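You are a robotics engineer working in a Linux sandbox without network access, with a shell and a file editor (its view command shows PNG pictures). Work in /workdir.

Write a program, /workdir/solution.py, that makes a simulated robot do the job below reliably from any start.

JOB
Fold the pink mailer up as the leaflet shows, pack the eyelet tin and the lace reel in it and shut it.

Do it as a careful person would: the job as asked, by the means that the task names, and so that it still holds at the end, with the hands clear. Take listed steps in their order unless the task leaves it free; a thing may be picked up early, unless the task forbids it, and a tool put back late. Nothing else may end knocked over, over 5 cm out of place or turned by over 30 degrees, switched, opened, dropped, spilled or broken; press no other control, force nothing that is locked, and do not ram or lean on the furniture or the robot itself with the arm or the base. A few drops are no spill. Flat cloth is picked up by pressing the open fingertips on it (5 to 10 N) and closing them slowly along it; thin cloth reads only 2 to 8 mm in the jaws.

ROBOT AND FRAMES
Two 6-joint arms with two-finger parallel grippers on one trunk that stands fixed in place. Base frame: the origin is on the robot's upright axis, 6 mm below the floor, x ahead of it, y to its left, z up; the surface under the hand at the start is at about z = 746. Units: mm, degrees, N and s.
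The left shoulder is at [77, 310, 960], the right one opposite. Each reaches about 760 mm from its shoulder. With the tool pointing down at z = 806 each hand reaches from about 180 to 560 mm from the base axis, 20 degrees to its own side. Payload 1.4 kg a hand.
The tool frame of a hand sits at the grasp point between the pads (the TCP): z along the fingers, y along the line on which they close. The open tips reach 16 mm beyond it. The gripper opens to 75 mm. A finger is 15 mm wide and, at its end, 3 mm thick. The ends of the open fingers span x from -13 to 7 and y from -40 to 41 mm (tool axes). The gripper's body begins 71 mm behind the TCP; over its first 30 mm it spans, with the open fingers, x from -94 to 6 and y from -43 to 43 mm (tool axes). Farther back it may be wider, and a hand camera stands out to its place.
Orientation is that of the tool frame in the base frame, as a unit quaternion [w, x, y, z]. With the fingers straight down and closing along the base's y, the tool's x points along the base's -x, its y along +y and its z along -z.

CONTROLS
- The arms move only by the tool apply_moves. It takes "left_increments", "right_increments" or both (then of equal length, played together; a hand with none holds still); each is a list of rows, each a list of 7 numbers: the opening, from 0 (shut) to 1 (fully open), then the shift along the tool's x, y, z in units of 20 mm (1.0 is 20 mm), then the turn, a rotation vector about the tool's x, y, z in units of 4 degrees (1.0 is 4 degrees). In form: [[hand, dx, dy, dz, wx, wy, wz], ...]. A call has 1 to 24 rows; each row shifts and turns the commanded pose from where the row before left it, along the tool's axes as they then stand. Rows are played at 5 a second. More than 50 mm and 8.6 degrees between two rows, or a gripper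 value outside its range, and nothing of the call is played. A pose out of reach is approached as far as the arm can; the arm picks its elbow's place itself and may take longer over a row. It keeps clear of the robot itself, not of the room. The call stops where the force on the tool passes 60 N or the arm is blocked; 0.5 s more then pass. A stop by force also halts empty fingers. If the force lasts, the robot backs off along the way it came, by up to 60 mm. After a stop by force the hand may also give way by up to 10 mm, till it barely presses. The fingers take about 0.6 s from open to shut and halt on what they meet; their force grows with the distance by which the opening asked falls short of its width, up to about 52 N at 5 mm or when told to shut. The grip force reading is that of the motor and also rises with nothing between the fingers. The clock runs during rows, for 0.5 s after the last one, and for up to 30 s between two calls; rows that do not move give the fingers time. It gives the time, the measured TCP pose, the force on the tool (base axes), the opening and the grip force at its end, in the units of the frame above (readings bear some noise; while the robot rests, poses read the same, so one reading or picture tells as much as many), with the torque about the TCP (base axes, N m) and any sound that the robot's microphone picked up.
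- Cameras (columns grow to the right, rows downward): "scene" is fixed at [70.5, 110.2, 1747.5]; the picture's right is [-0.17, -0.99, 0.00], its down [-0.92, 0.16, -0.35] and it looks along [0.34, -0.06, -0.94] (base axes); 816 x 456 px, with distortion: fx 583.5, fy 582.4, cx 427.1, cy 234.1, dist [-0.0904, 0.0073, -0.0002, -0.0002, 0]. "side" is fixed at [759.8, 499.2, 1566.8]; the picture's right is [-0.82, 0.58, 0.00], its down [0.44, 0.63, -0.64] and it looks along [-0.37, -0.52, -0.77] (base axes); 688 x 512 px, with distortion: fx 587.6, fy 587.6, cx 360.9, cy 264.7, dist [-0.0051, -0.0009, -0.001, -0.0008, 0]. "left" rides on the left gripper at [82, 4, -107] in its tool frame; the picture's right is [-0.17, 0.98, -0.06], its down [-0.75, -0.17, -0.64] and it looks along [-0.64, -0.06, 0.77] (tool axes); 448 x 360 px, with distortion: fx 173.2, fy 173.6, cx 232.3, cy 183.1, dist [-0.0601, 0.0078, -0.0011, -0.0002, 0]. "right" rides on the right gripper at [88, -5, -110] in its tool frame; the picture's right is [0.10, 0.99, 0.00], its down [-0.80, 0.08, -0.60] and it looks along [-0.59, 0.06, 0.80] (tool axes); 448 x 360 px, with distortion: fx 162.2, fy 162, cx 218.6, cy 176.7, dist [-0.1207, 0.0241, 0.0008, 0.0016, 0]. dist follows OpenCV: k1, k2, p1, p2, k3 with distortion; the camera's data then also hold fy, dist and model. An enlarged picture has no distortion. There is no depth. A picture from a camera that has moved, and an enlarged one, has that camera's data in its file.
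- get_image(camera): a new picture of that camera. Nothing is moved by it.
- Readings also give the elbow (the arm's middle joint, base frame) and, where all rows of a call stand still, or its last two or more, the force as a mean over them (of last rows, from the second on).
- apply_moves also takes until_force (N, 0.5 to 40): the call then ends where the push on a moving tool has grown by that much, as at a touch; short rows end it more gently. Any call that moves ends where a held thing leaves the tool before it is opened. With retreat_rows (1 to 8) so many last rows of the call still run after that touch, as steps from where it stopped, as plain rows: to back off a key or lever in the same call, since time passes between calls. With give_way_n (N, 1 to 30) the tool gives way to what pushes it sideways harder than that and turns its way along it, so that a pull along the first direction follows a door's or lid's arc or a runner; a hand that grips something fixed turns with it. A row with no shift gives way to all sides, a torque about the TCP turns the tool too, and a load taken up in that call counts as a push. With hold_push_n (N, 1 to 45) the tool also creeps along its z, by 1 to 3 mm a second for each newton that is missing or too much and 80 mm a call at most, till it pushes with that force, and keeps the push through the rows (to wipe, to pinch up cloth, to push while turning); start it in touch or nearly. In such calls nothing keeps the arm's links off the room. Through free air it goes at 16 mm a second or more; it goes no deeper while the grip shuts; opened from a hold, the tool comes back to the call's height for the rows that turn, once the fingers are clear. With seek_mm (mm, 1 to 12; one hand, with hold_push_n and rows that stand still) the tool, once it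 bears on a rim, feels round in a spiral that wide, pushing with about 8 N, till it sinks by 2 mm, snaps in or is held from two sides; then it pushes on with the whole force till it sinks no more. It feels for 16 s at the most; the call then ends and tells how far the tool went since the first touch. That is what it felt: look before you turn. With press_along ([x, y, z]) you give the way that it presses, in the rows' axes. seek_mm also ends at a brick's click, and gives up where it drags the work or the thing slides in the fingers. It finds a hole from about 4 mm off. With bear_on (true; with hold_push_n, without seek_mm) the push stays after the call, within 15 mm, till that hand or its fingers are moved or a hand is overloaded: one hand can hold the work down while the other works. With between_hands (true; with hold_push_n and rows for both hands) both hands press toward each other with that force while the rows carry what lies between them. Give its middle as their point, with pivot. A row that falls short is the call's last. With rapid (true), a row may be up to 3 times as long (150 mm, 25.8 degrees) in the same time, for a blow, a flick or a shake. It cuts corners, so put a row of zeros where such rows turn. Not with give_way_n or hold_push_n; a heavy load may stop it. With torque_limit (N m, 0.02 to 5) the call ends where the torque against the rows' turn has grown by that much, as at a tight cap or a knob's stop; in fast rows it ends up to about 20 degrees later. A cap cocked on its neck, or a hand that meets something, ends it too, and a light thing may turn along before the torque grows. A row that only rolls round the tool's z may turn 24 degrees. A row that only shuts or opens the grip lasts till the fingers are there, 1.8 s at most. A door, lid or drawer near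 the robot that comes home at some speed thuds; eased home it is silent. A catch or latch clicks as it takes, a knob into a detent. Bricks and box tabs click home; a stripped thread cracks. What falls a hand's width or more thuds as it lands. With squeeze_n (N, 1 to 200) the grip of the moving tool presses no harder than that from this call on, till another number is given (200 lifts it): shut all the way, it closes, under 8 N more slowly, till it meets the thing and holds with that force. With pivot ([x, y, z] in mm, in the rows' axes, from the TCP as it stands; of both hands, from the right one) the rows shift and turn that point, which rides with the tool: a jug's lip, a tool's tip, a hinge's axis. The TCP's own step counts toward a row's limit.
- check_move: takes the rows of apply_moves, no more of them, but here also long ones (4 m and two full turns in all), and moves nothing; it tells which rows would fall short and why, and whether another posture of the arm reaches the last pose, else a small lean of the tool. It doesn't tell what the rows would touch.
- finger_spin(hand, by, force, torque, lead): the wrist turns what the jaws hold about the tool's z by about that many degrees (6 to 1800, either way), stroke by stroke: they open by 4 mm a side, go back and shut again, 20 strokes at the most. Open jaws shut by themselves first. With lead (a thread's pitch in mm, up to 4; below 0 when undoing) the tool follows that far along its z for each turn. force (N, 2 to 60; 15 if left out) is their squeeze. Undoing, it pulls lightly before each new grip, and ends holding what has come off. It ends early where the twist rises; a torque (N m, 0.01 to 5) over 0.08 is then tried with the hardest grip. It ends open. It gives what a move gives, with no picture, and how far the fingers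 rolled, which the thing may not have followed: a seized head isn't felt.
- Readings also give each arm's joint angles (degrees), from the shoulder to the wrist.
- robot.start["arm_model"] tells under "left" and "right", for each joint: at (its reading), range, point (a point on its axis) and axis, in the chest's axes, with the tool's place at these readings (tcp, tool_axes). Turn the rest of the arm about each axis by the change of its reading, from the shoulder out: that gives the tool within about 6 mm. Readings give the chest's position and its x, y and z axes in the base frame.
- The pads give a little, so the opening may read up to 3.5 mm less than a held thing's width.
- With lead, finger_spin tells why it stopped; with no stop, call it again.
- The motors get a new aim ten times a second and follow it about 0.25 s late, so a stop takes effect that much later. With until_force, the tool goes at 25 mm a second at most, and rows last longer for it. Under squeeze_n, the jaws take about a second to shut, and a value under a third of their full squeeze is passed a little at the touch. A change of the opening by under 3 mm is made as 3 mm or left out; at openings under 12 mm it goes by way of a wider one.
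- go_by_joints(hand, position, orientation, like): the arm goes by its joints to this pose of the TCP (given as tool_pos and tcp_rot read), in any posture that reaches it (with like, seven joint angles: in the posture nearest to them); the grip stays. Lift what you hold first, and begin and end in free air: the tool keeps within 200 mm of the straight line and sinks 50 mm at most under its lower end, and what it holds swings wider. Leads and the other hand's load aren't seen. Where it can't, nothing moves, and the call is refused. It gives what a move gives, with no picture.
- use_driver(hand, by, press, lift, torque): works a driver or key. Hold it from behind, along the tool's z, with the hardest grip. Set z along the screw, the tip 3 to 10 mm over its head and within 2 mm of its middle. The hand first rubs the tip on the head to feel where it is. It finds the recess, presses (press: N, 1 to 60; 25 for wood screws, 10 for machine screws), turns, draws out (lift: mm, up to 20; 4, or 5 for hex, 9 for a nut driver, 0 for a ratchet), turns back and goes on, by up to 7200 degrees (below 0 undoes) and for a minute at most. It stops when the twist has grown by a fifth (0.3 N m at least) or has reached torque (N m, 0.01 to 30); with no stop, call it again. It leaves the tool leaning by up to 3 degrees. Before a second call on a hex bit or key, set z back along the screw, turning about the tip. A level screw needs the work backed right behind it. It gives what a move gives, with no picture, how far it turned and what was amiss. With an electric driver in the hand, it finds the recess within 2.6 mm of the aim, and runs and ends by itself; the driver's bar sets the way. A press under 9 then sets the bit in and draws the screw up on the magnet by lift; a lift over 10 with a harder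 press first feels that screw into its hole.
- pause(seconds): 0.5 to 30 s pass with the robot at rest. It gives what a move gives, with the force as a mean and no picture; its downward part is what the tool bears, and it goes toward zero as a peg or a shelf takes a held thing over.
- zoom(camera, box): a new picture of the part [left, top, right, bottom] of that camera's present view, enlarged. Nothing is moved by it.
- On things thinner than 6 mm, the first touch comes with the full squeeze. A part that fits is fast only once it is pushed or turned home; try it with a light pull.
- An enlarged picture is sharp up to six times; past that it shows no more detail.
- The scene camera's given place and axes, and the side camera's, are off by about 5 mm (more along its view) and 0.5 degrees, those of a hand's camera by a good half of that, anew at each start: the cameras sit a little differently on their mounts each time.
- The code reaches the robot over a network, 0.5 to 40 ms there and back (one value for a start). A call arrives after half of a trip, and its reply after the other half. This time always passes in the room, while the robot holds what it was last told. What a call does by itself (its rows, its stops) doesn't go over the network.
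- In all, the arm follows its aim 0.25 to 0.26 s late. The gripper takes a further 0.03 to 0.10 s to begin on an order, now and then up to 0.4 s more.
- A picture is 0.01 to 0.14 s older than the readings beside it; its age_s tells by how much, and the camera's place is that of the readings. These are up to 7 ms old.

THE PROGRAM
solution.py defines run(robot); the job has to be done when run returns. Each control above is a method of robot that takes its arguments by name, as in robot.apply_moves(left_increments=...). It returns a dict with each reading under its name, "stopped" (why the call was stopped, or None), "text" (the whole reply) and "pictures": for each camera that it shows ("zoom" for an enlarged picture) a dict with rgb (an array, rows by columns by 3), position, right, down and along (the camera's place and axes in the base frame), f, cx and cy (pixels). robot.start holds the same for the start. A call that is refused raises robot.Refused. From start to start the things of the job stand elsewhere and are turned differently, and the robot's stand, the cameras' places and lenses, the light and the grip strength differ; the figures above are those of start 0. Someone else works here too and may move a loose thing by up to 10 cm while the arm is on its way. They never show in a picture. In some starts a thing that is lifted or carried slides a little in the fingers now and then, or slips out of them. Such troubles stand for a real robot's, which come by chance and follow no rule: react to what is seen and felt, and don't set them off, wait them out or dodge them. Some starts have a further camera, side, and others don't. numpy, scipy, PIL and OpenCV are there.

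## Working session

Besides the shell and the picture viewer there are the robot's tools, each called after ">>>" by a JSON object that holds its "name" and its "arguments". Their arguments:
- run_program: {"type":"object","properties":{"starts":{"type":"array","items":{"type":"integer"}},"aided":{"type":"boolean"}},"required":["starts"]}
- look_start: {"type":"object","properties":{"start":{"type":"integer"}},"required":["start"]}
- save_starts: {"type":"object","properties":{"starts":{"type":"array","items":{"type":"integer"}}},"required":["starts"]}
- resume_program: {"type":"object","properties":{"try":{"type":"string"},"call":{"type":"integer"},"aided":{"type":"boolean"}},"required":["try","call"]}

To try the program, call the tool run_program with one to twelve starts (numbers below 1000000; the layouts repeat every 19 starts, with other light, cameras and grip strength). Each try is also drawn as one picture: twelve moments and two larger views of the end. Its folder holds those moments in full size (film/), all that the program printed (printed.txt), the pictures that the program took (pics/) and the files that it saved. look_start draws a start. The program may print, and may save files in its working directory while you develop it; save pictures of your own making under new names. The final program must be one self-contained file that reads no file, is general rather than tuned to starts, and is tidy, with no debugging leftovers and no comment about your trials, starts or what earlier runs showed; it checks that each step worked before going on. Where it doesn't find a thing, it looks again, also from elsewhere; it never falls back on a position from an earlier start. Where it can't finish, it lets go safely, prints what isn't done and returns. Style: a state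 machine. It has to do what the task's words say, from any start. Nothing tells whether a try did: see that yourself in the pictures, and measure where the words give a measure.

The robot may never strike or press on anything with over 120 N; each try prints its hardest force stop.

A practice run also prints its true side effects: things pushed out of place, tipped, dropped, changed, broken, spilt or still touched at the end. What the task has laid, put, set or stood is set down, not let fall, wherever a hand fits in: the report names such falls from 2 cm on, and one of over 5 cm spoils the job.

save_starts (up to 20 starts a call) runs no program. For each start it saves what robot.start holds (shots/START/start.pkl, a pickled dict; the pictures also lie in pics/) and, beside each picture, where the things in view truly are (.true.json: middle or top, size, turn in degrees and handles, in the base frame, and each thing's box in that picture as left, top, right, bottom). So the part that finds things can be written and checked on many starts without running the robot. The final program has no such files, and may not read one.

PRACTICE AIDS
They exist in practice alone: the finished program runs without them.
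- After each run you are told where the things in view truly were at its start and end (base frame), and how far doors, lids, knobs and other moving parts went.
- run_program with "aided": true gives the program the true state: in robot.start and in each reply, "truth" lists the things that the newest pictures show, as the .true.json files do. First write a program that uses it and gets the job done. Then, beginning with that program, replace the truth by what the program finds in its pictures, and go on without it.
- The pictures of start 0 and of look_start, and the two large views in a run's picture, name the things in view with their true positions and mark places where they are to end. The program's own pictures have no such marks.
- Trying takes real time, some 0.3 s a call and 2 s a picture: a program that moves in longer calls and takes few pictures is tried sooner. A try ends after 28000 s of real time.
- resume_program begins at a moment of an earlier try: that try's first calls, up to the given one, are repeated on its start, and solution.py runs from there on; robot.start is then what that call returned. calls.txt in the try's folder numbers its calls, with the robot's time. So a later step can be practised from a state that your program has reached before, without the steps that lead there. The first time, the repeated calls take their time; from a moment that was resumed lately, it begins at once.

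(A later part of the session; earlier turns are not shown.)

```bash
cd /workdir && cat src/z_run.py && cat src/g_job.py
```

```text
# ---------------------------------------------------------------- the state machine

# What a state does, how to tell that it is done, the creases that it moves, how often it is tried,
# for how many states from this one on the mailer's place is chosen, whether the work can go on without it,
# and what is rehearsed in place of its act.
State = namedtuple('State', 'act done moves tries plans optional stand_in', defaults=((), 4, 1, False, None))


def at_least(**least):
    return lambda job: all(job.angles[name] >= angle for name, angle in least.items())


def either(*tests):
    return lambda job: any(test(job) for test in tests)


def side_states(hand):
    """The states that fold one side of the mailer, with the hand of that side."""
    def by_hand(act):
        return lambda job: act(job, job.body.arms[hand])

    def folded(panel, angle, or_else):
        return either(at_least(**{f'{hand} {panel}': angle}), or_else), [f'{hand} {panel}']

    def creased(job):
        return job.angles[wall[1]] + job.angles[wall[2]] >= (25 if job.angles[wall[0]] >= 35 else 75)

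    def seated(job):
        return hand in job.clicked and job.tries[f'press the {hand} tab home'] > 0

    wall = [f'{hand} {panel}' for panel in ('outer', 'top', 'inner')]
    locked = at_least(**{wall[0]: 82})
    return {
        'back ear': State(by_hand(fold_back_ear), *folded('back ear', 75, at_least(back=20)), 6, 3),
        'front ear': State(by_hand(fold_front_ear), *folded('front ear', 62, creased)),
        'outer wall': State(by_hand(lift_side_wall), either(creased, locked), wall),
        'inner wall': State(by_hand(lock_side_wall), locked, wall + ['back'], 5),
        'tab': State(by_hand(press_tab_home), seated, ['back'], 1, optional=True),
        'wing': State(by_hand(fold_wing), *folded('wing', 80, at_least(flap=25))),
    }


def packing(name):
    return State(lambda job: pack(job, name), lambda job: name in job.packed, tries=7, stand_in=reach_into_tray)


SHUT = either(at_least(lid=74, flap=72), at_least(lid=85))
LEFT, RIGHT = side_states('left'), side_states('right')
STATES = {
    'find the blank': State(survey, lambda job: job.mailer is not None, plans=0),
    'make out how the mailer lies': State(lambda job: job.body.pause(2), lambda job: job.match > GOOD_MATCH,
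                                          ['base', 'front', 'back', 'lid', 'left outer', 'right outer'], 3, 0),
    'fold a first ear': State(fold_first_ear, either(LEFT['back ear'].done, RIGHT['back ear'].done),
                              ['left back ear', 'right back ear'], 8),
    'fold the left back ear': LEFT['back ear'],
    'fold the right back ear': RIGHT['back ear'],
    'set the base down': State(set_base_down, lambda job: job.angles['base'] < 10, ['base'], 6, 0),
    'raise the back wall': State(raise_back_wall, either(at_least(back=30), at_least(front=65)), ['back'], 6),
    'lift the front wall': State(raise_front_wall, at_least(front=30), ['base', 'front', 'back']),
    'steady the back wall': State(raise_back_wall, either(at_least(back=43), at_least(front=65)), ['back'], 1, optional=True),
    'stand the front wall up': State(fold_front_wall, at_least(front=74), ['front'], plans=9),
    'fold the right front ear': RIGHT['front ear'],
    'fold the left front ear': LEFT['front ear'],
    'raise the left outer wall': LEFT['outer wall'],
    'lock the left inner wall': LEFT['inner wall'],
    'press the left tab home': LEFT['tab'],
    'raise the right outer wall': RIGHT['outer wall'],
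    'lock the right inner wall': RIGHT['inner wall'],
    'press the right tab home': RIGHT['tab']._replace(tries=2),
    'press the left tab again': LEFT['tab']._replace(tries=2),
    'pack the eyelet tin': packing('eyelet tin'),
    'pack the lace reel': packing('lace reel'),
    'fold the left wing': LEFT['wing'],
    'fold the right wing': RIGHT['wing'],
    'stand the lid up': State(open_lid, either(lambda job: job.angles['lid'] < 34, SHUT), ['lid', 'flap'], 6),
    'crease the tuck flap': State(crease_flap, at_least(flap=33), ['flap']),
    'shut the lid': State(tuck_flap, SHUT, ['lid', 'flap'], 5),
    'press the lid home': State(press_lid_home, at_least(lid=90), ['lid'], 1, optional=True),
    'make the lid stay down': State(press_lid_home, at_least(lid=83), ['lid'], 2),
}


def states_left(job):
    return [name for name, state in STATES.items()
            if not (state.done(job) or state.optional and job.tries[name] >= state.tries)]


def unless_done(state):
    return lambda job: state.done(job) or (state.stand_in or state.act)(job)


def preparations(job, state):
    """The names and acts of what has to come before a state: finding things, moving them aside, shifting the mailer."""
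    if job.mailer is not None and not all(job.things.values()):
        yield 'look for the things', seek_things
    if not state.plans:
        return
    coming = [STATES[name] for name in states_left(job)[:1 if job.failures else state.plans]]
    rehearsal = Rehearsal(job, *(unless_done(later) for later in coming for _ in range(2) if later.plans))
    spot, back = job.mailer, inverse(job.mailer)
    if handles(job) and (margin := rehearsal.margin()) < 4 + 3 * job.failures:
        better, better_margin = best_spot(job, rehearsal.margin)
        spot = better if better_margin > margin + 3 else spot
    card = job.card()
    low = card[card[:, 2] < job.table.height + THING_HEIGHT + 6]
    zone = np.vstack([apply(spot @ back, rehearsal.low_points()), *(apply(pose @ back, low) for pose in way_to(job, spot, 8))])
    for name, thing in job.loose_things().items():
        behind_lid = job.angles['back'] < 60 and abs(thing.place[1] - HOME[1]) < 170
        if behind_lid or np.linalg.norm((zone - thing.place)[:, :2], axis=1).min() < THING_RADIUS[name] + 4:
            yield f'move the {name} aside', lambda job, name=name: set_aside(job, name, np.vstack([zone, low]))
    if spot is not job.mailer:
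        yield 'shift the mailer', lambda job: shift_mailer(job, spot)
    if job.angles['back'] < 8 and np.linalg.norm(job.mailer[:3, 3] - job.calibrated_at) > 70:
        yield 'calibrate anew', lambda job: calibrate(job, job.mailer)


def let_go(job):
    """Sets a held thing down and draws the open hands back and up, last the one that holds the mailer."""
    body, mishaps = job.body, contextlib.suppress(Trouble, job.robot.Refused)
    arms = sorted(body.arms.values(), key=lambda arm: (arm.holds(0.8, 5), -arm.force[2]))
    if job.held:
        with mishaps:
            body.forget_moves()
            put_back(job)
    for arm in arms:
        for _ in range(3):
            with mishaps:
                body.forget_moves()
                arm.to(point=TIP, grip=74 if arm.holds(5, 76) else 30, rows=4)
                with mishaps:
                    arm.by(-50 * arm.goal[:3, 2] @ arm.work[:3, :3], pace=10)
                with mishaps:
                    arm.by((0, 25 * arm.sign, 70))
                body.play(squeeze_n=200)
                break


def perform(job, name, act, moves):
    """Carries an act out and looks at what came of it."""
    try:
        act(job)
        job.look(moves)
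    except (Trouble, job.robot.Refused) as trouble:
        print(f'{name}: {trouble}')
        let_go(job)
        if job.mailer is not None:
            with contextlib.suppress(Trouble, job.robot.Refused):
                job.look(moves)


def work(job):
    """The machine's state is always the first one that the cameras don't show as done."""
    tries = job.tries
    while (left := states_left(job)) and tries[name := left[0]] < STATES[name].tries:
        state, job.failures = STATES[name], tries[name]
        for step, act in preparations(job, state):
            if tries[name, tries[name], step] < 4:
                tries[name, tries[name], step] += 1
                perform(job, step, act, ())
                break
        else:
            perform(job, name, state.act, state.moves)
            tries[name] += 1
    if left:
        print('Not done: ' + ', '.join(left))
    else:
        print('The mailer is folded, packed and shut.', *(f'Its {hand} tab gave no click.' for hand in set(HANDS) - job.clicked))


def run(robot):
    work(Job(robot))


# ---------------------------------------------------------------- what the job knows

BLANK_BOX = np.array([(x, y, 0) for x in (-135, 285) for y in (-230, 230)], float)
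BLANK_DOTS = np.argwhere(BLANK_PANELS[::24, ::24]) * 24
DOT_PANELS = np.r_[CUT_PANELS[::3], BLANK_PANELS[tuple(BLANK_DOTS.T)] - 1]
DOT_POINTS = np.vstack([CUT_POINTS[::3], BLANK_PLAN.xy[tuple(BLANK_DOTS.T)] @ np.eye(2, 3)])
GOOD_MATCH, FAIR_MATCH, FAINT_MATCH = 0.65, 0.5, 0.33


class Job:
    """The robot, and what it knows of the mailer, the table and the things to pack."""

    def __init__(self, robot):
        self.robot, self.body = robot, Body(robot)
        self.left, self.right = self.body.left, self.body.right
        self.scene_fix = np.eye(4)
        self.overview = self.mailer = self.table = self.calibrated_at = self.held = None
        self.angles, self.seen = dict.fromkeys(PANELS, 0.0), dict.fromkeys(PANELS, 0.0)
        self.things, self.missed_at = dict.fromkeys(MARKINGS), np.zeros(3)
        self.packed, self.moved_aside, self.clicked = {}, set(), set()
        self.tries, self.failures, self.match = Counter(), 0, 1

    def other(self, arm):
        return self.body.arms[OTHER[arm.hand]]

    def set_mailer(self, pose):
        self.mailer = self.left.work = self.right.work = pose

    def card(self):
        """Points all over the mailer as it stands."""
        return on_panels(placed_panels(self.mailer, self.angles)[DOT_PANELS], DOT_POINTS)

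    def loose_things(self):
        return {name: thing for name, thing in self.things.items() if thing and name not in self.packed}

    def place_of(self, name):
        if not self.things[name]:
            raise Trouble(f'the {name} is not in sight')
        return self.things[name].place

    def scene(self, points=None):
        """A new view of the scene camera, enlarged round the points if some are given."""
        if points is None:
            picture = self.robot.get_image(camera='scene')['pictures']['scene']
        else:
            picture = self.robot.zoom(camera='scene', box=self.overview.box_round(points))['pictures']['zoom']
        return View(picture, self.scene_fix @ camera_pose(picture))

    def hand_view(self, arm):
        return View(self.robot.get_image(camera=arm.hand)['pictures'][arm.hand], arm.pose() @ arm.mount)

    def stand_back(self, *arms):
        """Queues the way to where a hand is clear of the mailer and its camera watches it."""
        x, y, z = self.mailer[:3, 3]
        for arm in arms:
            arm.work = frame(origin=(np.clip(x, 300, 400), np.clip(y, -80, 80), z))
            arm.to((30, 230 * arm.sign, 130), across(arm, 0, 50), TIP, pace=40, swing=8)
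            arm.work = self.mailer

    def see_mailer(self, moved, *arms):
        """Gives the mailer's pose, its crease angles and their match by new views, and the one from above."""
        above = self.scene(apply(self.mailer, np.vstack([BLANK_BOX, (50, 0, 230)])))
        evidence = [Evidence(view, self.mailer[:3, 3], view is above) for view in (above, *map(self.hand_view, arms))]
        evidence[0].discount(self.table, self.body.arms.values())
        pose, angles = fit_mailer(evidence, self.mailer, [self.angles, self.seen], moved)
        return pose, angles, np.mean([view.fill(placed_panels(pose, angles)) for view in evidence]), above

    def glance(self, holder):
        """Looks where the mailer has got to while a hand holds its back wall."""
        pose, angles, *_ = self.see_mailer(['back'], self.other(holder))
        if np.linalg.norm(pose[:3, 3] - self.mailer[:3, 3]) > 40:
            raise Trouble('the mailer has slid away')
        self.set_mailer(pose)
        self.angles.update(back=angles['back'], lid=angles['lid'])

    def look(self, moved=()):
        """Takes the hands clear and looks at the mailer and the things. A thing that is hidden keeps its place."""
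        self.stand_back(self.left, self.right)
        self.body.play()
        pose, self.seen, self.match, above = self.see_mailer(moved, self.left, self.right)
        self.angles = dict(self.seen)
        self.set_mailer(pose)
        for name, thing in self.loose_things().items():
            if not self.spot(name, above, thing.place, 170) and self.in_sight(above, thing.place):
                self.things[name] = None

    def in_sight(self, view, place):
        """Tells whether a view shows a thing at this place, with no hand and no lid before it."""
        lid = self.card()[self.card()[:, 2] > self.table.height + 70]
        balls = [(lid, np.full(len(lid), -20))] + [arm.balls(arm.joints()[0]) for arm in (self.left, self.right)]
        ray = unit(view.pose[:3, 3] - place)
        return (view.holds(view.pixels(place + oval(45, 45)[0])).all()
                and all((np.linalg.norm(np.cross(middles - place, ray), axis=1) > radii + 40).all() for middles, radii in balls))

    def spot(self, name, view, *near):
        """Looks for a thing in a view, and notes where it is. Tells whether it was found."""
        thing = find_thing(view, self.table, name, *near)
        expected = near and np.linalg.norm(thing.place - near[0]) < 15
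        if thing.match < (FAIR_MATCH if expected else GOOD_MATCH) or near and not self.in_sight(view, thing.place):
            return False
        self.things[name] = thing
        x, y, _ = apply(inverse(self.mailer), thing.place)
        if abs(x) < 35 and abs(y) < 55 and min(self.angles[hand + ' outer'] for hand in HANDS) > 80:
            self.packed[name] = y
        return True


def sight_blank(job, rough):
    """The flat blank's pose as the scene camera sees it."""
    view = job.scene(apply(rough, BLANK_BOX))
    told, view.pose = view.pose, inverse(rough) @ view.pose
    if not sight_flat_blank(view, (16, 8, 5, 3, 2)):
        raise Trouble('the flat mailer is not where it was seen')
    return told @ inverse(view.pose)


def calibrate(job, rough):
    """Calibrates the scene camera and both arms on the flat blank."""
    park(job.body, job.left, job.right)
    seen = sight_blank(job, rough)
    blank = frame(turn(turn_of(seen[:3, :3]) * EZ), (*seen[:2, 3], (rough if job.table else seen)[2, 3]))
    fix = blank @ inverse(seen)
    job.scene_fix, job.overview.pose = fix @ job.scene_fix, fix @ job.overview.pose
    for arm in (job.left, job.right):
        model = calibrate_arm(job.body, arm, blank)
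        if abs(apply(sight_blank(job, blank), BLANK_BOX) - apply(blank, BLANK_BOX))[:, :2].max() > 3:
            raise Trouble('the flat mailer was moved')
        arm.errors, arm.stand, arm.mount = model
        job.body.forget_moves()
    job.calibrated_at = blank[:3, 3]
    return blank


def survey(job):
    """Finds the flat blank, calibrates on it, and maps the table."""
    park(job.body, job.left, job.right)
    job.overview = job.scene()
    rough, score = find_flat_blank(job.overview, vec(400, 0), TABLE_HEIGHT)
    if score < 12:
        raise Trouble('the flat mailer is not in sight')
    blank = calibrate(job, rough)
    job.overview = job.scene()
    job.table = Table(job.overview, blank)
    job.set_mailer(blank)
    for name in job.things:
        if job.spot(name, job.overview):
            job.table.free(job.things[name].place)


def seek_things(job):
    """Looks for missing things with the arms out of the way, then enlarged, then from the hands."""
    def views():
        park(job.body, job.left, job.right)
        yield job.scene()
        for x, y in itertools.product((330, 580), (0, 280, -280)):
            if job.overview.holds(job.overview.pixels((x, y, job.table.height))):
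                yield job.scene(vec(x, y, job.table.height) + 180 * vec((1, 1, 0), (1, -1, 0), (-1, 1, 0), (-1, -1, 0)))
        for arm in (job.left, job.right):
            for x, y in ((300, 400), (430, 380), (430, 230)):
                arm.to((x, y * arm.sign, job.table.height + 130), DOWN, TIP, 74, pace=40)
                job.body.play()
                yield job.hand_view(arm)

    for view in views():
        if all([job.things[name] or job.spot(name, view) for name in job.things]):
            return
```

```bash
cd /workdir && cat src/h_fold.py
```

```text
# ---------------------------------------------------------------- folding the tray

CORNER = vec(6.5, 0, 16)
PINCH = vec(0, 0, 8)
SETTING_TIME = 6


def press_down(arm, x, y, grip, rotation=None):
    """Queues holding the card on the table with both fingertips."""
    arm.to((x, y, 110), along(arm, 38) if rotation is None else rotation, CORNER, grip, pace=40)
    arm.to((x, y, 10))
    arm.to((x, y, CARD / 2), force=-EZ, pace=3)
    arm.to(force=-14 * EZ, rows=3)


def let_up(arm):
    arm.to(rows=3)
    arm.by(10 * EZ, pace=5)
    arm.by(100 * EZ)


def brace(holder, arm):
    """Queues for the holding hand the force that meets the other hand's push; half of it if it only presses on the card."""
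    push = (0.5 if holder.grip else 1) * arm.force @ holder.work[:3, :3]
    holder.to(force=(-push[0], -push[1], holder.force[2]), rows=len(arm.queue) - len(holder.queue))


def pinch(body, arm, place, squeeze=18):
    """Shuts the fingers on one layer of card."""
    arm.to(place, grip=0, rows=7)
    body.play(squeeze_n=squeeze)
    if not arm.holds(0.8, 4):
        body.pause(1)
    if not arm.holds(0.8, 5):
        raise Trouble(f'the {arm.hand} fingers missed the card')


class Hinge:
    """A flat panel that turns about a crease: a point of the crease, the way the panel runs and its length."""

    def __init__(self, point, way, length):
        self.point, self.way, self.length = vec(*point, 0), vec(*way, 0), length
        self.axis = np.cross(self.way, EZ)

    def turned(self, angle, out, up=0):
        return turn(angle * self.axis) @ (out * self.way + up * EZ)

    def place(self, angle, out, up=0):
        return self.point + self.turned(angle, out, up)

    def angle_of(self, place):
        return np.degrees(np.arctan2(place[2] + 1, (place - self.point) @ self.way))

    def pad(self, rotation, height=0):
        """The point on the shut fingers that faces the panel's edge, at a height over their tips."""
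        x, y, _ = -self.way @ rotation
        return 6.5 if max(x, -rotation[2, 0]) > 0.1 else 0.7, np.sign(y) * (3 + 0.135 * height), 16 - height


def lift_edge(job, arm, hinge, rotation, top, push):
    """Presses a fingertip against a flat panel's cut edge and lifts the panel by friction to an angle."""
    body, holder, length, way = job.body, job.other(arm), hinge.length, hinge.way
    arm.to(hinge.place(0, length + 8, 90), rotation, hinge.pad(rotation), 0, pace=40)
    arm.to(hinge.place(0, length + 8, 5))
    body.play()
    arm.to(hinge.place(0, length + 5, -2.5), force=-EZ, pace=2)
    arm.to(hinge.place(0, length + 4, -2.5), force=-6 * EZ)
    body.play()
    for out, inward, down in ((3, 0, 2.5), (-1, 2, 2.5), (-2, push, 3), (-2, push, 5), (-2, push, 3)):
        arm.to(hinge.place(0, length + out, -3), force=-inward * way - down * EZ, pace=2)
        brace(holder, arm)
    body.play()
    reached = aim = 0
    lift = 1.3
    for _ in range(8):
        for aim in np.linspace(aim, min(reached + 18, top + 3), 4)[1:]:
            arm.to(hinge.place(aim, length - 2, -1.5), turn(aim / 2 * hinge.axis) @ rotation,
                   force=hinge.turned(aim, -push, lift), pace=9, swing=5)
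        brace(holder, arm)
        body.play()
        reached = hinge.angle_of(arm.place())
        lift += 0.1 * (aim - reached)
        if reached > top - 3:
            break
    for out in (0, 3, 12):
        arm.to(hinge.place(min(reached, top + 5), length + out))
        brace(holder, arm)
    arm.by(hinge.turned(top, 8), rotation=rotation)


def push_over(job, arm, hinge, rotation, rest, leans, push, end=174):
    """Lays a panel that stands a little open over flat, and holds it there till its crease has set."""
    def leaning(angle):
        return turn(-np.interp(angle, (90, 150), leans) * hinge.axis) @ rotation

    body, length, way = job.body, hinge.length, hinge.way
    height = min(length * sin(rest) - 2, 12)
    edge = hinge.place(rest, length, -1.5)
    arm.to(edge + 12 * way + 10 * EZ, leaning(0), hinge.pad(rotation, height), 0)
    arm.to(edge + 10 * way)
    body.play()
    arm.to(edge + 3 * way, pace=3)
    arm.to(edge, force=-2 * way, pace=3)
    arm.to(force=-push * way)
    body.play()
    for angle in np.arange(rest + 5, 91, 7):
        inward = np.interp(angle, (50, 80), (push, 0))
        arm.to(hinge.place(angle, length - 1, -1.5), force=hinge.turned(angle, -inward, 1.5), pace=12)
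    for angle in (*range(100, end - 1, 9), end, end):
        deeper = np.interp(angle, (end - 30, end), (5 + 2 * min(job.failures, 3), 0))
        arm.to(hinge.place(angle, length - height - deeper, -1.5), leaning(angle), hinge.pad(rotation),
               force=hinge.turned(angle, 0, np.interp(angle, (100, end - 30, end), (1.8, 2.8, end / 30))), pace=12)
    body.play()
    body.pause(SETTING_TIME)
    for angle in np.linspace(end - 14, 0.43 * end, 7):
        arm.to(hinge.place(angle, length - height, -1.5), leaning(angle), pace=15)
    arm.by(60 * EZ)


def fold_back_ear(job, arm, hold=(20, 40), heading=0, back=0):
    """The other hand, turned by a heading, holds the blank down at a place on its own side."""
    holder, s = job.other(arm), arm.sign
    press_down(holder, hold[0], -hold[1] * s, 45, turn(heading * EZ) @ along(holder, 38))
    holder.to(force=-17 * EZ)
    job.body.play()
    lift_edge(job, arm, Hinge((64, 75 * s), (0, s), 45), turn(20 * s * EZ) @ across(arm), 42, 7 + job.failures % 3)
    push_over(job, arm, Hinge((72, 75 * s), (0, s), 45), across(arm, back), 15, (12, 0), 4)
    job.stand_back(arm)
    job.body.play()
    let_up(holder)
    job.angles[arm.hand + ' back ear'] = 102


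def on_back_ear(arm, angle):
    return vec(49, 75 * arm.sign, 0) + turn(-angle * EY) @ vec(39, 0, 29)


def take_back_ear(job, arm, back):
    beside = on_back_ear(arm, job.angles['back']) - 4 * arm.sign * EY
    arm.to(beside + turn(-back * EY) @ vec(-15, 0, 70), across(arm, back), PINCH, 30, pace=40)
    arm.to(beside + turn(-back * EY) @ vec(0, 0, 30))
    arm.to(beside, pace=10)
    job.body.play()
    pinch(job.body, arm, on_back_ear(arm, job.angles['back']))


def swing_back_wall(job, arm, back, end):
    """Pinches the standing back ear and turns the back wall up by it. The hand keeps its hold."""
    start = job.angles['back']
    take_back_ear(job, arm, back)
    for angle in np.linspace(start, end, int((end - start) / 5) + 2):
        arm.to(on_back_ear(arm, angle), across(arm, back + angle - start), force=turn(-angle * EY) @ vec(-0.6, 0, 0.8))
    job.body.play()
    job.angles['back'] = end


def leave_pinch(arm, grip=24):
    """Queues opening the fingers, drawing them up along the card and going out to the hand's own side."""
    jaws = arm.goal[:3, 1] @ arm.work[:3, :3]
    arm.to(grip=grip, rows=3)
    arm.by(55 * unit(EZ - jaws[2] * jaws))
    arm.by((0, 30 * arm.sign, 15))


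def bend_back_wall(job, arm):
    """One stroke that leaves the back wall standing more steeply."""
    start = job.angles['back']
    back = max(start - 38, -8)
    swing_back_wall(job, arm, back, start + 50 - back)
    job.body.pause(SETTING_TIME)
    leave_pinch(arm)
    job.stand_back(arm)
    job.body.play()
    job.angles['back'] *= 0.48


def raise_back_wall(job):
    press_down(job.left, -25, 35, 36)
    job.body.play()
    bend_back_wall(job, job.right)
    let_up(job.left)


def tip_on_lid(job, arm):
    """Presses the back wall flat, so that the base rocks up off the table."""
    hinge, start = Hinge((49, 15 * arm.sign), (1, 0), 61), job.angles['back']
    arm.to(hinge.place(start, 50, 12) + 60 * EZ, along(arm, 38), CORNER + 16 * arm.sign * EY, 29, pace=40)
    arm.to(hinge.place(start, 50, 12))
    for angle in np.linspace(start, 0, 9):
        arm.to(hinge.place(angle, 50, CARD / 2), pace=6)
    arm.to(force=-10 * EZ, rows=2)


def raise_front_wall(job):
    """Takes the front wall in the air, and keeps it up while the base comes down again."""
    body, arm, holder = job.body, job.right, job.left

    def hold(base, wall, out=42):
        return vec(49 - 98 * cos(base) - out * cos(wall), 36 * arm.sign, 98 * sin(base) + out * sin(wall))

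    tip_on_lid(job, holder)
    start, steep = job.angles['back'], 60
    job.angles.update(base=start)
    body.play()
    rotation = along(arm, 35, 90 - steep)
    arm.to(hold(start, start) + 55 * vec(-cos(steep), 0, sin(steep)), rotation, PINCH, 60, pace=40)
    arm.to(hold(start, start), pace=15)
    body.play(squeeze_n=200)
    for angle in np.linspace(start, steep, 5):
        arm.to(hold(angle, angle), grip=np.interp(angle, (start, steep), (60, 20)))
    pinch(body, arm, None, 22)
    let_up(holder)
    job.stand_back(holder)
    body.play()
    for share in np.linspace(0, 1, 12):
        wall = steep + share * (95 - steep)
        arm.to(hold(steep * (1 - share), wall), along(arm, 35, 90 - wall), force=-3 * share * EZ)
    job.angles.update(base=0, back=start)
    body.play()
    arm.to(hold(0, 78), along(arm, 35, 12))
    leave_pinch(arm, 50)
    job.angles['front'] = 55


def hold_base(job, arm):
    press_down(arm, 28, 5 * arm.sign, 26, along(arm, 38, -11))
    arm.to(force=(-2, 0, -15))
    job.body.play()
    job.angles['base'] = 0


def set_base_down(job):
    """Rocks a mailer that has tipped on its lid back. If it tips again, its back wall is bent up further."""
    holder = min(job.left, job.right, key=lambda arm: job.angles[arm.hand + ' outer'] > 20)
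    hold_base(job, holder)
    if job.failures:
        bend_back_wall(job, job.other(holder))
    let_up(holder)


def fold_front_wall(job):
    """Leads the front wall well over with a fingertip, and holds it there till its crease has set."""
    arm, holder, hinge, rest = job.right, job.left, Hinge((-49, -24), (-1, 0), 61.5), job.angles['front']

    def behind(angle):
        place = hinge.place(angle, 60, -1.5) - (1.5, 0, 11) if angle < 90 else hinge.place(angle, 47 - job.failures, -1.5)
        return dict(place=place, rotation=along(arm, 35, np.interp(angle, (90, 150), (0, 30))), pace=12)

    hold_base(job, holder)
    edge = behind(rest)['place']
    arm.to((-100, -30, 100), along(arm, 35), hinge.pad(along(arm, 35)), 0, pace=40)
    arm.to(edge + (-12, 0, 10))
    arm.to(edge - 10 * EX)
    job.body.play()
    arm.to(edge, force=1.5 * EX, pace=3)
    angles = np.linspace(rest, 150, 17)
    lead(job, arm, [behind(angle) for angle in angles],
         [np.column_stack([hinge.turned(angle, 1), hinge.turned(angle, 0, 1)]) for angle in angles], vec(0, 2))
    job.body.pause(SETTING_TIME)
    for angle in np.linspace(135, 66, 7):
        arm.to(**behind(angle))
        brace(holder, arm)
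    arm.by(60 * EZ)
    job.stand_back(arm)
    job.body.play()
    let_up(holder)
    job.angles['front'] = 90


def hold_front_wall(job, arm, angle=86):
    """Holds the mailer down by its front wall, and that just short of upright, where the side walls pass it."""
    hinge = Hinge((-49, 48 * arm.sign), (-1, 0), 61.5)
    above = hinge.place(job.angles['front'], 110)
    arm.to(above, along(arm, 36), TIP, 46, pace=40)
    arm.to(hinge.place(job.angles['front'], 45) - 8 * arm.sign * EY - 4 * EZ, pace=15)
    job.body.play()
    arm.to(hinge.place(angle, 41) - 8 * arm.sign * EY, along(arm, 36, 90 - angle))
    pinch(job.body, arm, None)
    arm.to(force=-8 * EZ, rows=2)
    job.body.play()
    job.angles['front'] = angle


def lead(job, arm, moves, axes, force):
    """Pushes held card along a path. The aim stays just ahead of the finger, and the force follows its lag."""
    holder, last, aim, reached = job.other(arm), len(moves) - 1, 0, 0
    places, landed_off = np.array([move['place'] for move in moves]), holder.lag() * (holder.grip > 0)
    for _ in range(last):
        for aim in range(aim + 1, min(reached + 3, last) + 1) or [aim]:
            arm.to(**moves[aim], force=axes[aim] @ force)
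        brace(holder, arm)
        job.body.play()
        lag = arm.lag() - (holder.lag() - landed_off) * (1, 1, 0)
        reached = np.linalg.norm(places - (places[aim] - lag), axis=1).argmin()
        force = force + 0.07 * lag @ axes[aim]
        if aim == last and reached >= last - 1 or np.linalg.norm(force) > 11:
            break
    if reached < 0.72 * last:
        raise Trouble(f'the card does not give way to the {arm.hand} finger')


def sweep_flat(job, arm, crease, way, side, radius, rotation, gap=0):
    """Sweeps a flap of an upright panel round with one finger, and pinches it flat on the panel till it has set."""
    body, holder, grip = job.body, job.other(arm), min(74, radius + 24)
    finger = (0, np.sign(rotation[:, 1] @ side) * (grip / 2 + 1.5), 16)

    def ahead(angle):
        return cos(angle) * side - sin(angle) * way

    def behind(angle):
        clear = 1.5 + 3 * abs(cos(angle)) + 9 * abs(sin(angle))
        return crease + radius * ahead(angle - 90) - clear * ahead(angle)

    arm.to(behind(-22) + 75 * EZ, rotation, finger, grip, pace=40)
    arm.to(behind(-22), pace=15)
    body.play(squeeze_n=200)
    arm.to(behind(0), pace=6)
    angles = range(0, 161, 8)
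    lead(job, arm, [dict(place=behind(angle)) for angle in angles],
         [np.column_stack([ahead(angle - 100), ahead(angle - 10)]) for angle in angles], vec(0, 2))
    flat = crease - (radius + 4) * way
    for width in range(int(grip) - 10, 14, -10):
        arm.to(flat + (min((behind(160) - crease) @ side, width - 3) - width / 2) * side, point=TIP, grip=width,
               force=-side)
    arm.to(flat + max(gap / 2 - 2, 1.5) * side, grip=gap, rows=6)
    brace(holder, arm)
    body.play(squeeze_n=22)
    body.pause(SETTING_TIME)
    arm.to(flat + 12 * way + 4 * side, grip=18 + gap / 2, rows=3)
    arm.to(crease - 12 * way + 6 * side, grip=30 + gap / 2, rows=2)
    arm.to(crease + 30 * way + 6 * side, pace=12)
    arm.by(75 * EZ)


def fold_front_ear(job, arm):
    holder, s = job.other(arm), arm.sign
    hold_front_wall(job, holder, 90)
    sweep_flat(job, arm, vec(-49, 75 * s, 18), s * EY, EX, 33, along(arm, 35))
    job.stand_back(arm)
    job.body.play()
    leave_pinch(holder)
    job.angles[arm.hand + ' front ear'] = 102


def inner_wall(arm, outer, top, inner):
    return panel_poses({arm.hand + ' outer': outer, arm.hand + ' top': top, arm.hand + ' inner': inner})[arm.hand + ' inner']


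def follow(job, arm, holder):
    """Shifts the working hand's frame by as much as the holding hand has given way."""
    arm.work = job.mailer @ frame(origin=-holder.lag() * (1, 1, 0))


def lift_side_wall(job, arm):
    """Tilts the mailer to get a finger under its side wall, stands that up and creases its top."""
    body, holder, s = job.body, job.other(arm), arm.sign
    spot, finger = vec(-28, 161 * s, -CARD / 2), vec(6.5, -2 * s, 16)
    hold_front_wall(job, holder)
    held = inverse(job.mailer) @ holder.goal
    tilted = about(vec(0, -205 * s, 0), 10 * s * EX) @ held
    holder.to(apply(tilted, holder.point), tilted[:3, :3], swing=2)
    under = vec(spot[0], 178 * s, 32)
    arm.to(under + (0, 50 * s, 70), across(arm, 20, 45), finger, 0, pace=40)
    arm.to(under + (0, 45 * s, 8))
    body.play()
    arm.to(under, pace=10)
    body.play()
    holder.to(apply(held, holder.point), held[:3, :3], rows=8)
    holder.to(force=-8 * EZ, rows=2)
    arm.to(apply(inner_wall(arm, 55, 0, 0), spot), rows=8, force=(0, -0.7 * s, 0.5))
    for outer in (67, 79, 90):
        arm.to(apply(inner_wall(arm, outer, 0, 0), spot), across(arm, 20, 45 - (outer - 55) / 2), force=-1.5 * s * EY)
    brace(holder, arm)
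    body.play()
    for top in range(10, 101, 15):
        follow(job, arm, holder)
        pose = inner_wall(arm, 90, top, 10)
        arm.to(apply(pose, spot), force=4 * pose[:3, 2] - s * EY, rows=2)
        brace(holder, arm)
        if top % 30 == 10:
            body.play()
    body.pause(SETTING_TIME)
    for angle in (80, 65, 50, 40):
        arm.to(apply(inner_wall(arm, angle, angle, 0), spot), pace=15)
        brace(holder, arm)
    arm.by((0, 25 * s, 40))
    job.stand_back(arm)
    body.play()
    leave_pinch(holder)
    job.angles.update({arm.hand + ' outer': 50, arm.hand + ' top': 50, arm.hand + ' inner': 5})


def stand_outer_wall(job, arm, spot, back):
    """Queues standing the outer wall up by the inner wall. The outer finger comes after it, under the ridge."""
    s, stance = arm.sign, (across(arm, back, 34), (6.5, -38 * arm.sign, 16), 74)
    outer, top, inner = (job.angles[f'{arm.hand} {name}'] for name in ('outer', 'top', 'inner'))
    if top + inner < 75:
        way = [apply(inner_wall(arm, angle, top + max(angle - outer, 0) / 3, inner), spot)
               for angle in (outer - 10, *np.linspace(outer, 82, 5))]
    else:
        way = np.linspace((spot[0], 125 * s, 82), (spot[0], 35 * s, 82), 9)
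    arm.to(way[0] + 60 * EZ, *stance, pace=40)
    arm.to(way[0])
    job.body.play(squeeze_n=16)
    for place, push in zip(way[1:], np.linspace(0.8, 1.5, len(way) - 1)):
        arm.to(place, force=(0, -s * push, -0.5))


def play_against(job, arm):
    """Plays a hand's work on a side wall. The holding hand meets its push and, on the front wall, tells where the tray goes."""
    holder = job.other(arm)
    holder.to(force=holder.force @ holder.work[:3, :3] * (1, 0, 1) - arm.force @ arm.work[:3, :3] * EY, rows=len(arm.queue))
    job.body.play()
    if job.angles[holder.hand + ' outer'] > 80:
        follow(job, arm, holder)


def roll_side_wall(job, arm):
    """Rolls the inner wall over the ears with one finger, while the other keeps the outer wall upright."""
    s, back = arm.sign, 33
    spot = vec(-14, 192 * s, -CARD / 2)

    def roll(top, inner, lean, inward):
        pose = inner_wall(arm, 90, top, inner)
        tip = apply(pose, spot)
        grip = (82 - s * tip[1]) / cos(lean)
        rotation = across(arm, np.interp(tip[2], (10, 45), (28, back)), lean)
        arm.to(tip, rotation, (6.5, -s * grip / 2, 16), grip, (0, -inward * s, 2 * pose[2, 2]), 8, rows=2)

    stand_outer_wall(job, arm, spot, back)
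    for steps in ([(64, 8, 32, 2)], [(68, 10, 28, 2), (75, 18, 20, 1.5)],
                  [(80, 22, 19, 1.5), (85, 28, 17, 1), (88, 40, 14, 1), (86, 55, 10, 0), (84, 70, 7, 0), (78, 84, 4, 0)]):
        for step in steps:
            roll(*step)
        play_against(job, arm)
    if np.linalg.norm(arm.lag()) > 35:
        raise Trouble(f'the {arm.hand} inner wall does not roll in')


def close_side_wall(job, arm):
    """Pinches the outer and the inner wall together at their foot."""
    s, low = arm.sign, 9 + np.clip(arm.lag()[2], -4, 2)
    for squeeze in (26, 36, 46):
        arm.to((-12, 70 * s, low), across(arm, 25, 2), CORNER, 27, force=-EZ, rows=3)
        arm.to((-12, 72 * s, low), grip=0, rows=2)
        arm.to((-12, 74 * s, low + 5), across(arm, 25, 6), force=EZ, rows=6)
        job.body.play(squeeze_n=squeeze)
        if arm.holds(6, 10.5):
            return
    raise Trouble(f'the {arm.hand} walls do not close')


def heard_click(job, arm):
    if 'click' in job.body.news:
        job.clicked.add(arm.hand)
    return arm.hand in job.clicked


def draw_tab_in(job, arm):
    """Slides the fingers down the pinched walls, ever more loosely, till the inner wall's tab clicks into its slot."""
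    for squeeze, force in ((8, 16), (5, 20), (3, 20)):
        arm.to(rotation=across(arm, 25, 1), rows=2)
        arm.to(force=-force * EZ, rows=6)
        job.body.play(squeeze_n=squeeze)
        if heard_click(job, arm):
            break
    arm.to(arm.place(), rows=2)


def push_tab_in(job, arm):
    """Holds the walls loosely and leans the hand back till its palm bears on their top."""
    s, rotation = arm.sign, across(arm, 53, 1)
    arm.to((-12, 74 * s, 16), grip=13, rows=3)
    arm.to((31, 74 * s, 24), rotation, pace=6, swing=4)
    job.body.play(squeeze_n=200)
    arm.to(grip=0, rows=5)
    arm.to((31, 74 * s, 14), pace=3)
    arm.to(force=(2, 0, -16 - 4 * job.failures), rows=7)
    job.body.play(squeeze_n=5)
    arm.to(arm.place(), rows=3)


def turn_held(arm, point, angles):
    """Queues turning a hand about a point of the work; it keeps its push."""
    pose = about(vec(*point), angles) @ inverse(arm.work) @ arm.goal
    arm.to(apply(pose, arm.point), pose[:3, :3], force=arm.force @ arm.work[:3, :3], swing=4)


def hold_back_wall(job, holder, angle):
    """Holds the back wall up by its ear, and swings that out a little to make room for the other arm."""
    swing_back_wall(job, holder, job.angles['back'] - 38, 89)
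    turn_held(holder, (49, 75 * holder.sign, 0), -16 * holder.sign * EZ)
    job.body.play()
    job.glance(holder)
    reached = job.angles['back'] + job.angles['lid'] / 2
    if reached < 74:
        raise Trouble('the back wall has not come upright')
    turn_held(holder, (49, 0, 0), -np.clip(angle - reached, -10, 5) * EY)


def lock_side_wall(job, arm):
    """The other hand holds the back wall up or, where a locked side wall already does that, the front wall."""
    holder, s, short = job.other(arm), arm.sign, 7 if job.failures else 3
    if first := job.angles[holder.hand + ' outer'] < 80:
        hold_back_wall(job, holder, 89 - short)
    else:
        hold_front_wall(job, holder)
    job.clicked.discard(arm.hand)
    job.body.news = ''
    roll_side_wall(job, arm)
    if first:
        turn_held(holder, (49, 0, 0), -short * EY)
        job.angles['back'] = 89
    close_side_wall(job, arm)
    (push_tab_in if job.failures else draw_tab_in)(job, arm)
    for grip, height in ((36, 12), (50, 25), (74, 50), (74, 85)):
        arm.to((-12, 85 * s, height), across(arm, 25 + height / 12, height / 5), (6.5, s * grip / 2, 16), grip, pace=10, rows=2)
    arm.by((0, 60 * s, 40))
    job.stand_back(arm)
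    job.body.play()
    heard_click(job, arm)
    leave_pinch(holder)
    job.angles.update({arm.hand + ' outer': 90, arm.hand + ' top': 87, arm.hand + ' inner': 93})


def press_on_side_wall(job, arm, force):
    """Sets both fingertips on the top of a side wall, a little aside after a failure, and presses."""
    s, y = arm.sign, (75, 77, 73)[job.failures % 3]
    aim = y - 1
    for _ in range(5):
        arm.to((-11, aim * s, 70), rows=2)
        arm.to((-11, aim * s, 61), force=-EZ, pace=3)
        job.body.play()
        miss = arm.place()[1] * s - y
        if abs(miss) < 1.6:
            break
        aim -= 0.7 * miss
    arm.to(force=(0, -s, -force), rows=int(force / 3))
    job.body.play()
    if arm.place()[2] < 42:
        arm.to(arm.place() + (0, 15 * s, 10), rows=2)
        job.body.play()
        raise Trouble(f'the {arm.hand} fingers slipped off the side wall')


def press_tab_home(job, arm):
    """Seats a side wall's tab in its slot by pressing on the wall's top."""
    holder, beside = job.other(arm), ((-15, 155 * arm.sign, 95), along(arm, 20, 15))
    if held := job.angles[holder.hand + ' outer'] < 20:
        hold_back_wall(job, holder, 89)
    job.body.news = ''
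    arm.to(*beside, TIP, 24, pace=40)
    arm.to((-11, 80 * arm.sign, 80), along(arm, 3))
    press_on_side_wall(job, arm, 32 if job.failures else 24)
    heard_click(job, arm)
    arm.to(rows=3)
    arm.by(15 * EZ, pace=8)
    arm.to(*beside)
    job.stand_back(arm)
    job.body.play()
    if held:
        leave_pinch(holder)
```

View /workdir/runs/128_start223/film.png

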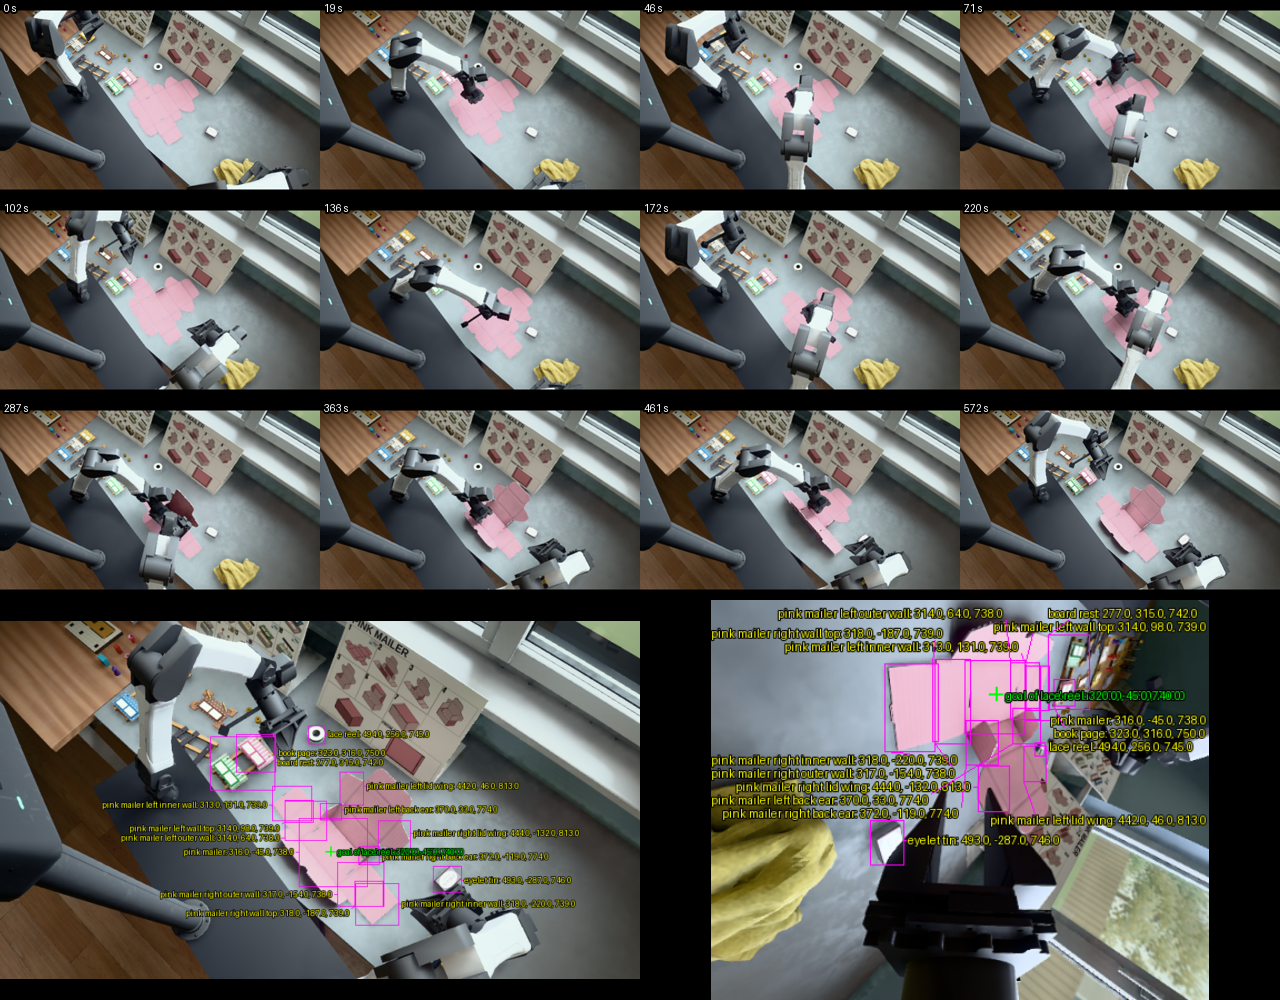

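```bash
cd /workdir && sed -n 1,200p runs/128_start223/log.txt | cut -c1-260 | tail -80; cat tools/sum.py; cat tools/evcmp.py
```

```text
MARK 0 find the blank t=0
fit left [0.6 0.2 0.1 1.4 1.  1.2 0.  0.5 0.3 0.6 0.4] [ 0.6 -0.2  0.3 -1.4  2.1  0.8]
fit right [0.7 0.9 0.5 0.5 0.7 0.7 0.6 0.6 0.5 0.8 0.7] [-0.6 -0.2  0.3  1.2  0.2 -1.9]
W [7.  0.8 1.5] [331.7  64.5 739.5] -7
  see 58 (332,65,-7) 
  thing 58 reel 0.94 [503. 253.] -0
  thing 58  tin 0.78 [ 481. -221.] 108 err [4. 2.]
MARK 58 fold a first ear t=57
  choose fold_first_ear (('left', (40, 65), 0, 0), 0) m=10 0s
  see 76 (332,65,-7) lbe=106 rbe=2
  choose best_spot (350,-50,0) m=10 2s
MARK 76 shift the mailer t=102
  choose shift_mailer ('left', 15) m=10 0s
  see 84 (349,-46,0) lbe=94
MARK 84 calibrate anew t=122
fit left [0.5 0.7 0.5 1.2 0.6 0.9 0.4 1.  1.4 0.9 0.4] [ 0.6 -0.1  0.1 -1.2  2.   0.7]
fit right [1.  1.1 1.1 1.5 1.1 0.5 0.5 0.4 0.5 1.2 0.9] [-0.4 -0.3  0.2  1.2  0.2 -1.8]
  see 139 (349,-46,-0) 
MARK 139 fold the right back ear t=183
  see 157 (348,-46,0) rbe=102
MARK 157 raise the back wall t=228
  see 168 (349,-46,-0) back=24 rbe=92
MARK 168 raise the back wall t=262
  see 179 (348,-48,-1) back=38
MARK 179 lift the front wall t=296
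  see 190 (350,-47,-0) base=-2 front=30 back=38
MARK 190 steady the back wall t=332
  see 201 (349,-47,-0) back=45
MARK 201 lift the front wall t=368
lift the front wall: the right fingers missed the card
TROUBLE 30.4 0.8 [('raise_front_wall', 'pinch(body, arm, None, 22)'), ('pinch', "raise Trouble(f'the {arm.hand} fingers missed the card')")]
  see 213 (342,-47,0) base=39 front=56 back=38 POSE [13. -1. 35.] 0 tilt 45
MARK 213 set the base down t=402
  see 219 (340,-48,1) base=-2 front=32
  choose best_spot (430,-30,0) m=10 3s
MARK 219 move the eyelet tin aside t=420
  choose set_aside right h109 l38 w39 a0 to [ 500. -290.] 9 m=10 0s
  thing 222  tin 0.79 [ 481. -222.] 110 err [3. 1.]
  see 230 (339,-49,1) 
  thing 230  tin 0.79 [ 500. -290.] 1 err [3. 1.]
MARK 230 lift the front wall t=451
lift the front wall: the right fingers missed the card
TROUBLE 28.9 0.0 [('raise_front_wall', 'pinch(body, arm, None, 22)'), ('pinch', "raise Trouble(f'the {arm.hand} fingers missed the card')")]
  see 242 (332,-47,1) base=40 front=53 back=40 POSE [13. -1. 35.] -1 tilt 44
MARK 242 set the base down t=483
set the base down: the right hand would come too near the chest
TROUBLE 25.5 2.3 [('set_base_down', 'bend_back_wall(job, job.other(holder))'), ('bend_back_wall', 'swing_back_wall(job, arm, back, start + 50 - back)'), ('swing_back_wall', 'arm.to(on_back_ear(arm, angle), across(arm, back + angle - start), for')]
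  see 253 (331,-47,1) base=-2 front=29
  choose best_spot (350,-50,0) m=10 0s
MARK 253 lift the front wall t=511
lift the front wall: the right fingers missed the card
TROUBLE 29.3 0.4 [('raise_front_wall', 'pinch(body, arm, None, 22)'), ('pinch', "raise Trouble(f'the {arm.hand} fingers missed the card')")]
  see 265 (323,-47,1) base=41 front=51 back=41 rt=8 POSE [13. -1. 35.] -0 tilt 45
MARK 265 set the base down t=545
set the base down: the right hand would come too near the chest
TROUBLE 25.8 2.3 [('set_base_down', 'bend_back_wall(job, job.other(holder))'), ('bend_back_wall', 'swing_back_wall(job, arm, back, start + 50 - back)'), ('swing_back_wall', 'arm.to(on_back_ear(arm, angle), across(arm, back + angle - start), for')]
  see 275 (323,-47,1) base=-2 front=29
Not done: lift the front wall, stand the front wall up, fold the right front ear, fold the left front ear, raise the left outer wall, lock the left inner wall, press the left tab home, raise the right outer wall, lock the right inner wall, press the right tab 
MARK 275 end t=572
"""compact summary. args: run-prefix [from] [to]"""
import sys,re,glob
lo,hi=(int(a) for a in (sys.argv[2:]+['0','9999'][len(sys.argv)-2:]))
for d in sorted(glob.glob('/workdir/runs/%s%s/'%(sys.argv[1],'' if 'start' in sys.argv[1] else '*'))):
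    print('##',d.split('/')[-2],open(d+'printed.txt').read().strip()[-260:]); out=[]
    for blk in open(d+'log.txt').read().split('MARK ')[1:]:
        L=blk.split('\n'); n=int(L[0].split()[0])
        if not lo<=n<=hi: continue
        t=re.sub(r' t=\d+','',L[0])
        for l in L[1:]:
            if l.startswith('TROUBLE'): t+=' in '+'>'.join(re.findall(r"\('(\w+)',",l)[1:])
            elif l.startswith('  see'):
                l=re.sub(r'see \d+','=>',l)
                if 'TRUE' in l:
                    a,b=l.split(' TRUE'); b=re.sub(r' [lr][fb]e=(8[89]|90)\b','',b); l=a+(' TRUE' if '=' in b else '')+b
                t+=re.sub(r'POSE \[ *-?[0-2]\. +-?[0-2]\. +-?\d\.\] -?[01] ','',l)
            elif l.startswith('  thing'): t+=re.sub(r'thing \d+','',l) if 'err' in l or 'LOST' in l or n==0 else ''
            elif l.startswith('  TEXT'): t+=' '+re.sub(r'TEXT \d+','',l)[:70]
            elif l.startswith('  choose'): t+=re.sub(r'choose \w+','|',l)
            elif re.match(r'[a-z ]+: ',l): t+=' !!'+l.split(':',1)[1][:90]
        for a,b in ((r'.stops so far: \d.,? ?',''),(r'\[\] ?',''),(r' +',' '),(' the ',' '),(r'\.( |\])',r'\1'),(' m=10',''),(r' \ds\b',''),("'",''),('left','L'),('right','R'),(', ',','),(r'\[ ','['),(' wall',''),(' mailer',''),('look for things','seek'),(' =>',''),('heard: ','')): t=re.sub(a,b,t)
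        out.append(t.strip())
    print('; '.join(out))
"""fit vs truth: scores and pictures. args run:start:n ..."""
exec(open('/workdir/tools/ev.py').read().split("if __name__")[0])
ims=[]
for a in sys.argv[1:]:
    r,s,n=a.split(':'); d=load('runs/%s_start%s/look_%03d.pkl'%(r,s,int(n))); E=evid(d); t=time.time()
    pose,ang=fit_mailer(E,d['mailer'],[d['angles'],d['seen']],d['moved']); T=dict(d['angles'],**d['true'])
    print(a,'%.0fs'%(time.time()-t),d['moved']); print(' prior',short(d['angles'])); print(' fit  ',short(ang),[round(e.score(placed_panels(pose,ang))) for e in E]); print(' true ',short(T),[round(e.score(placed_panels(d['pose'],T))) for e in E])
    im=draw(d,d['pose'],T); ims+=[im[0],im[len(E)],im[len(E)-1],im[-1]]
show(ims,4,330)
```

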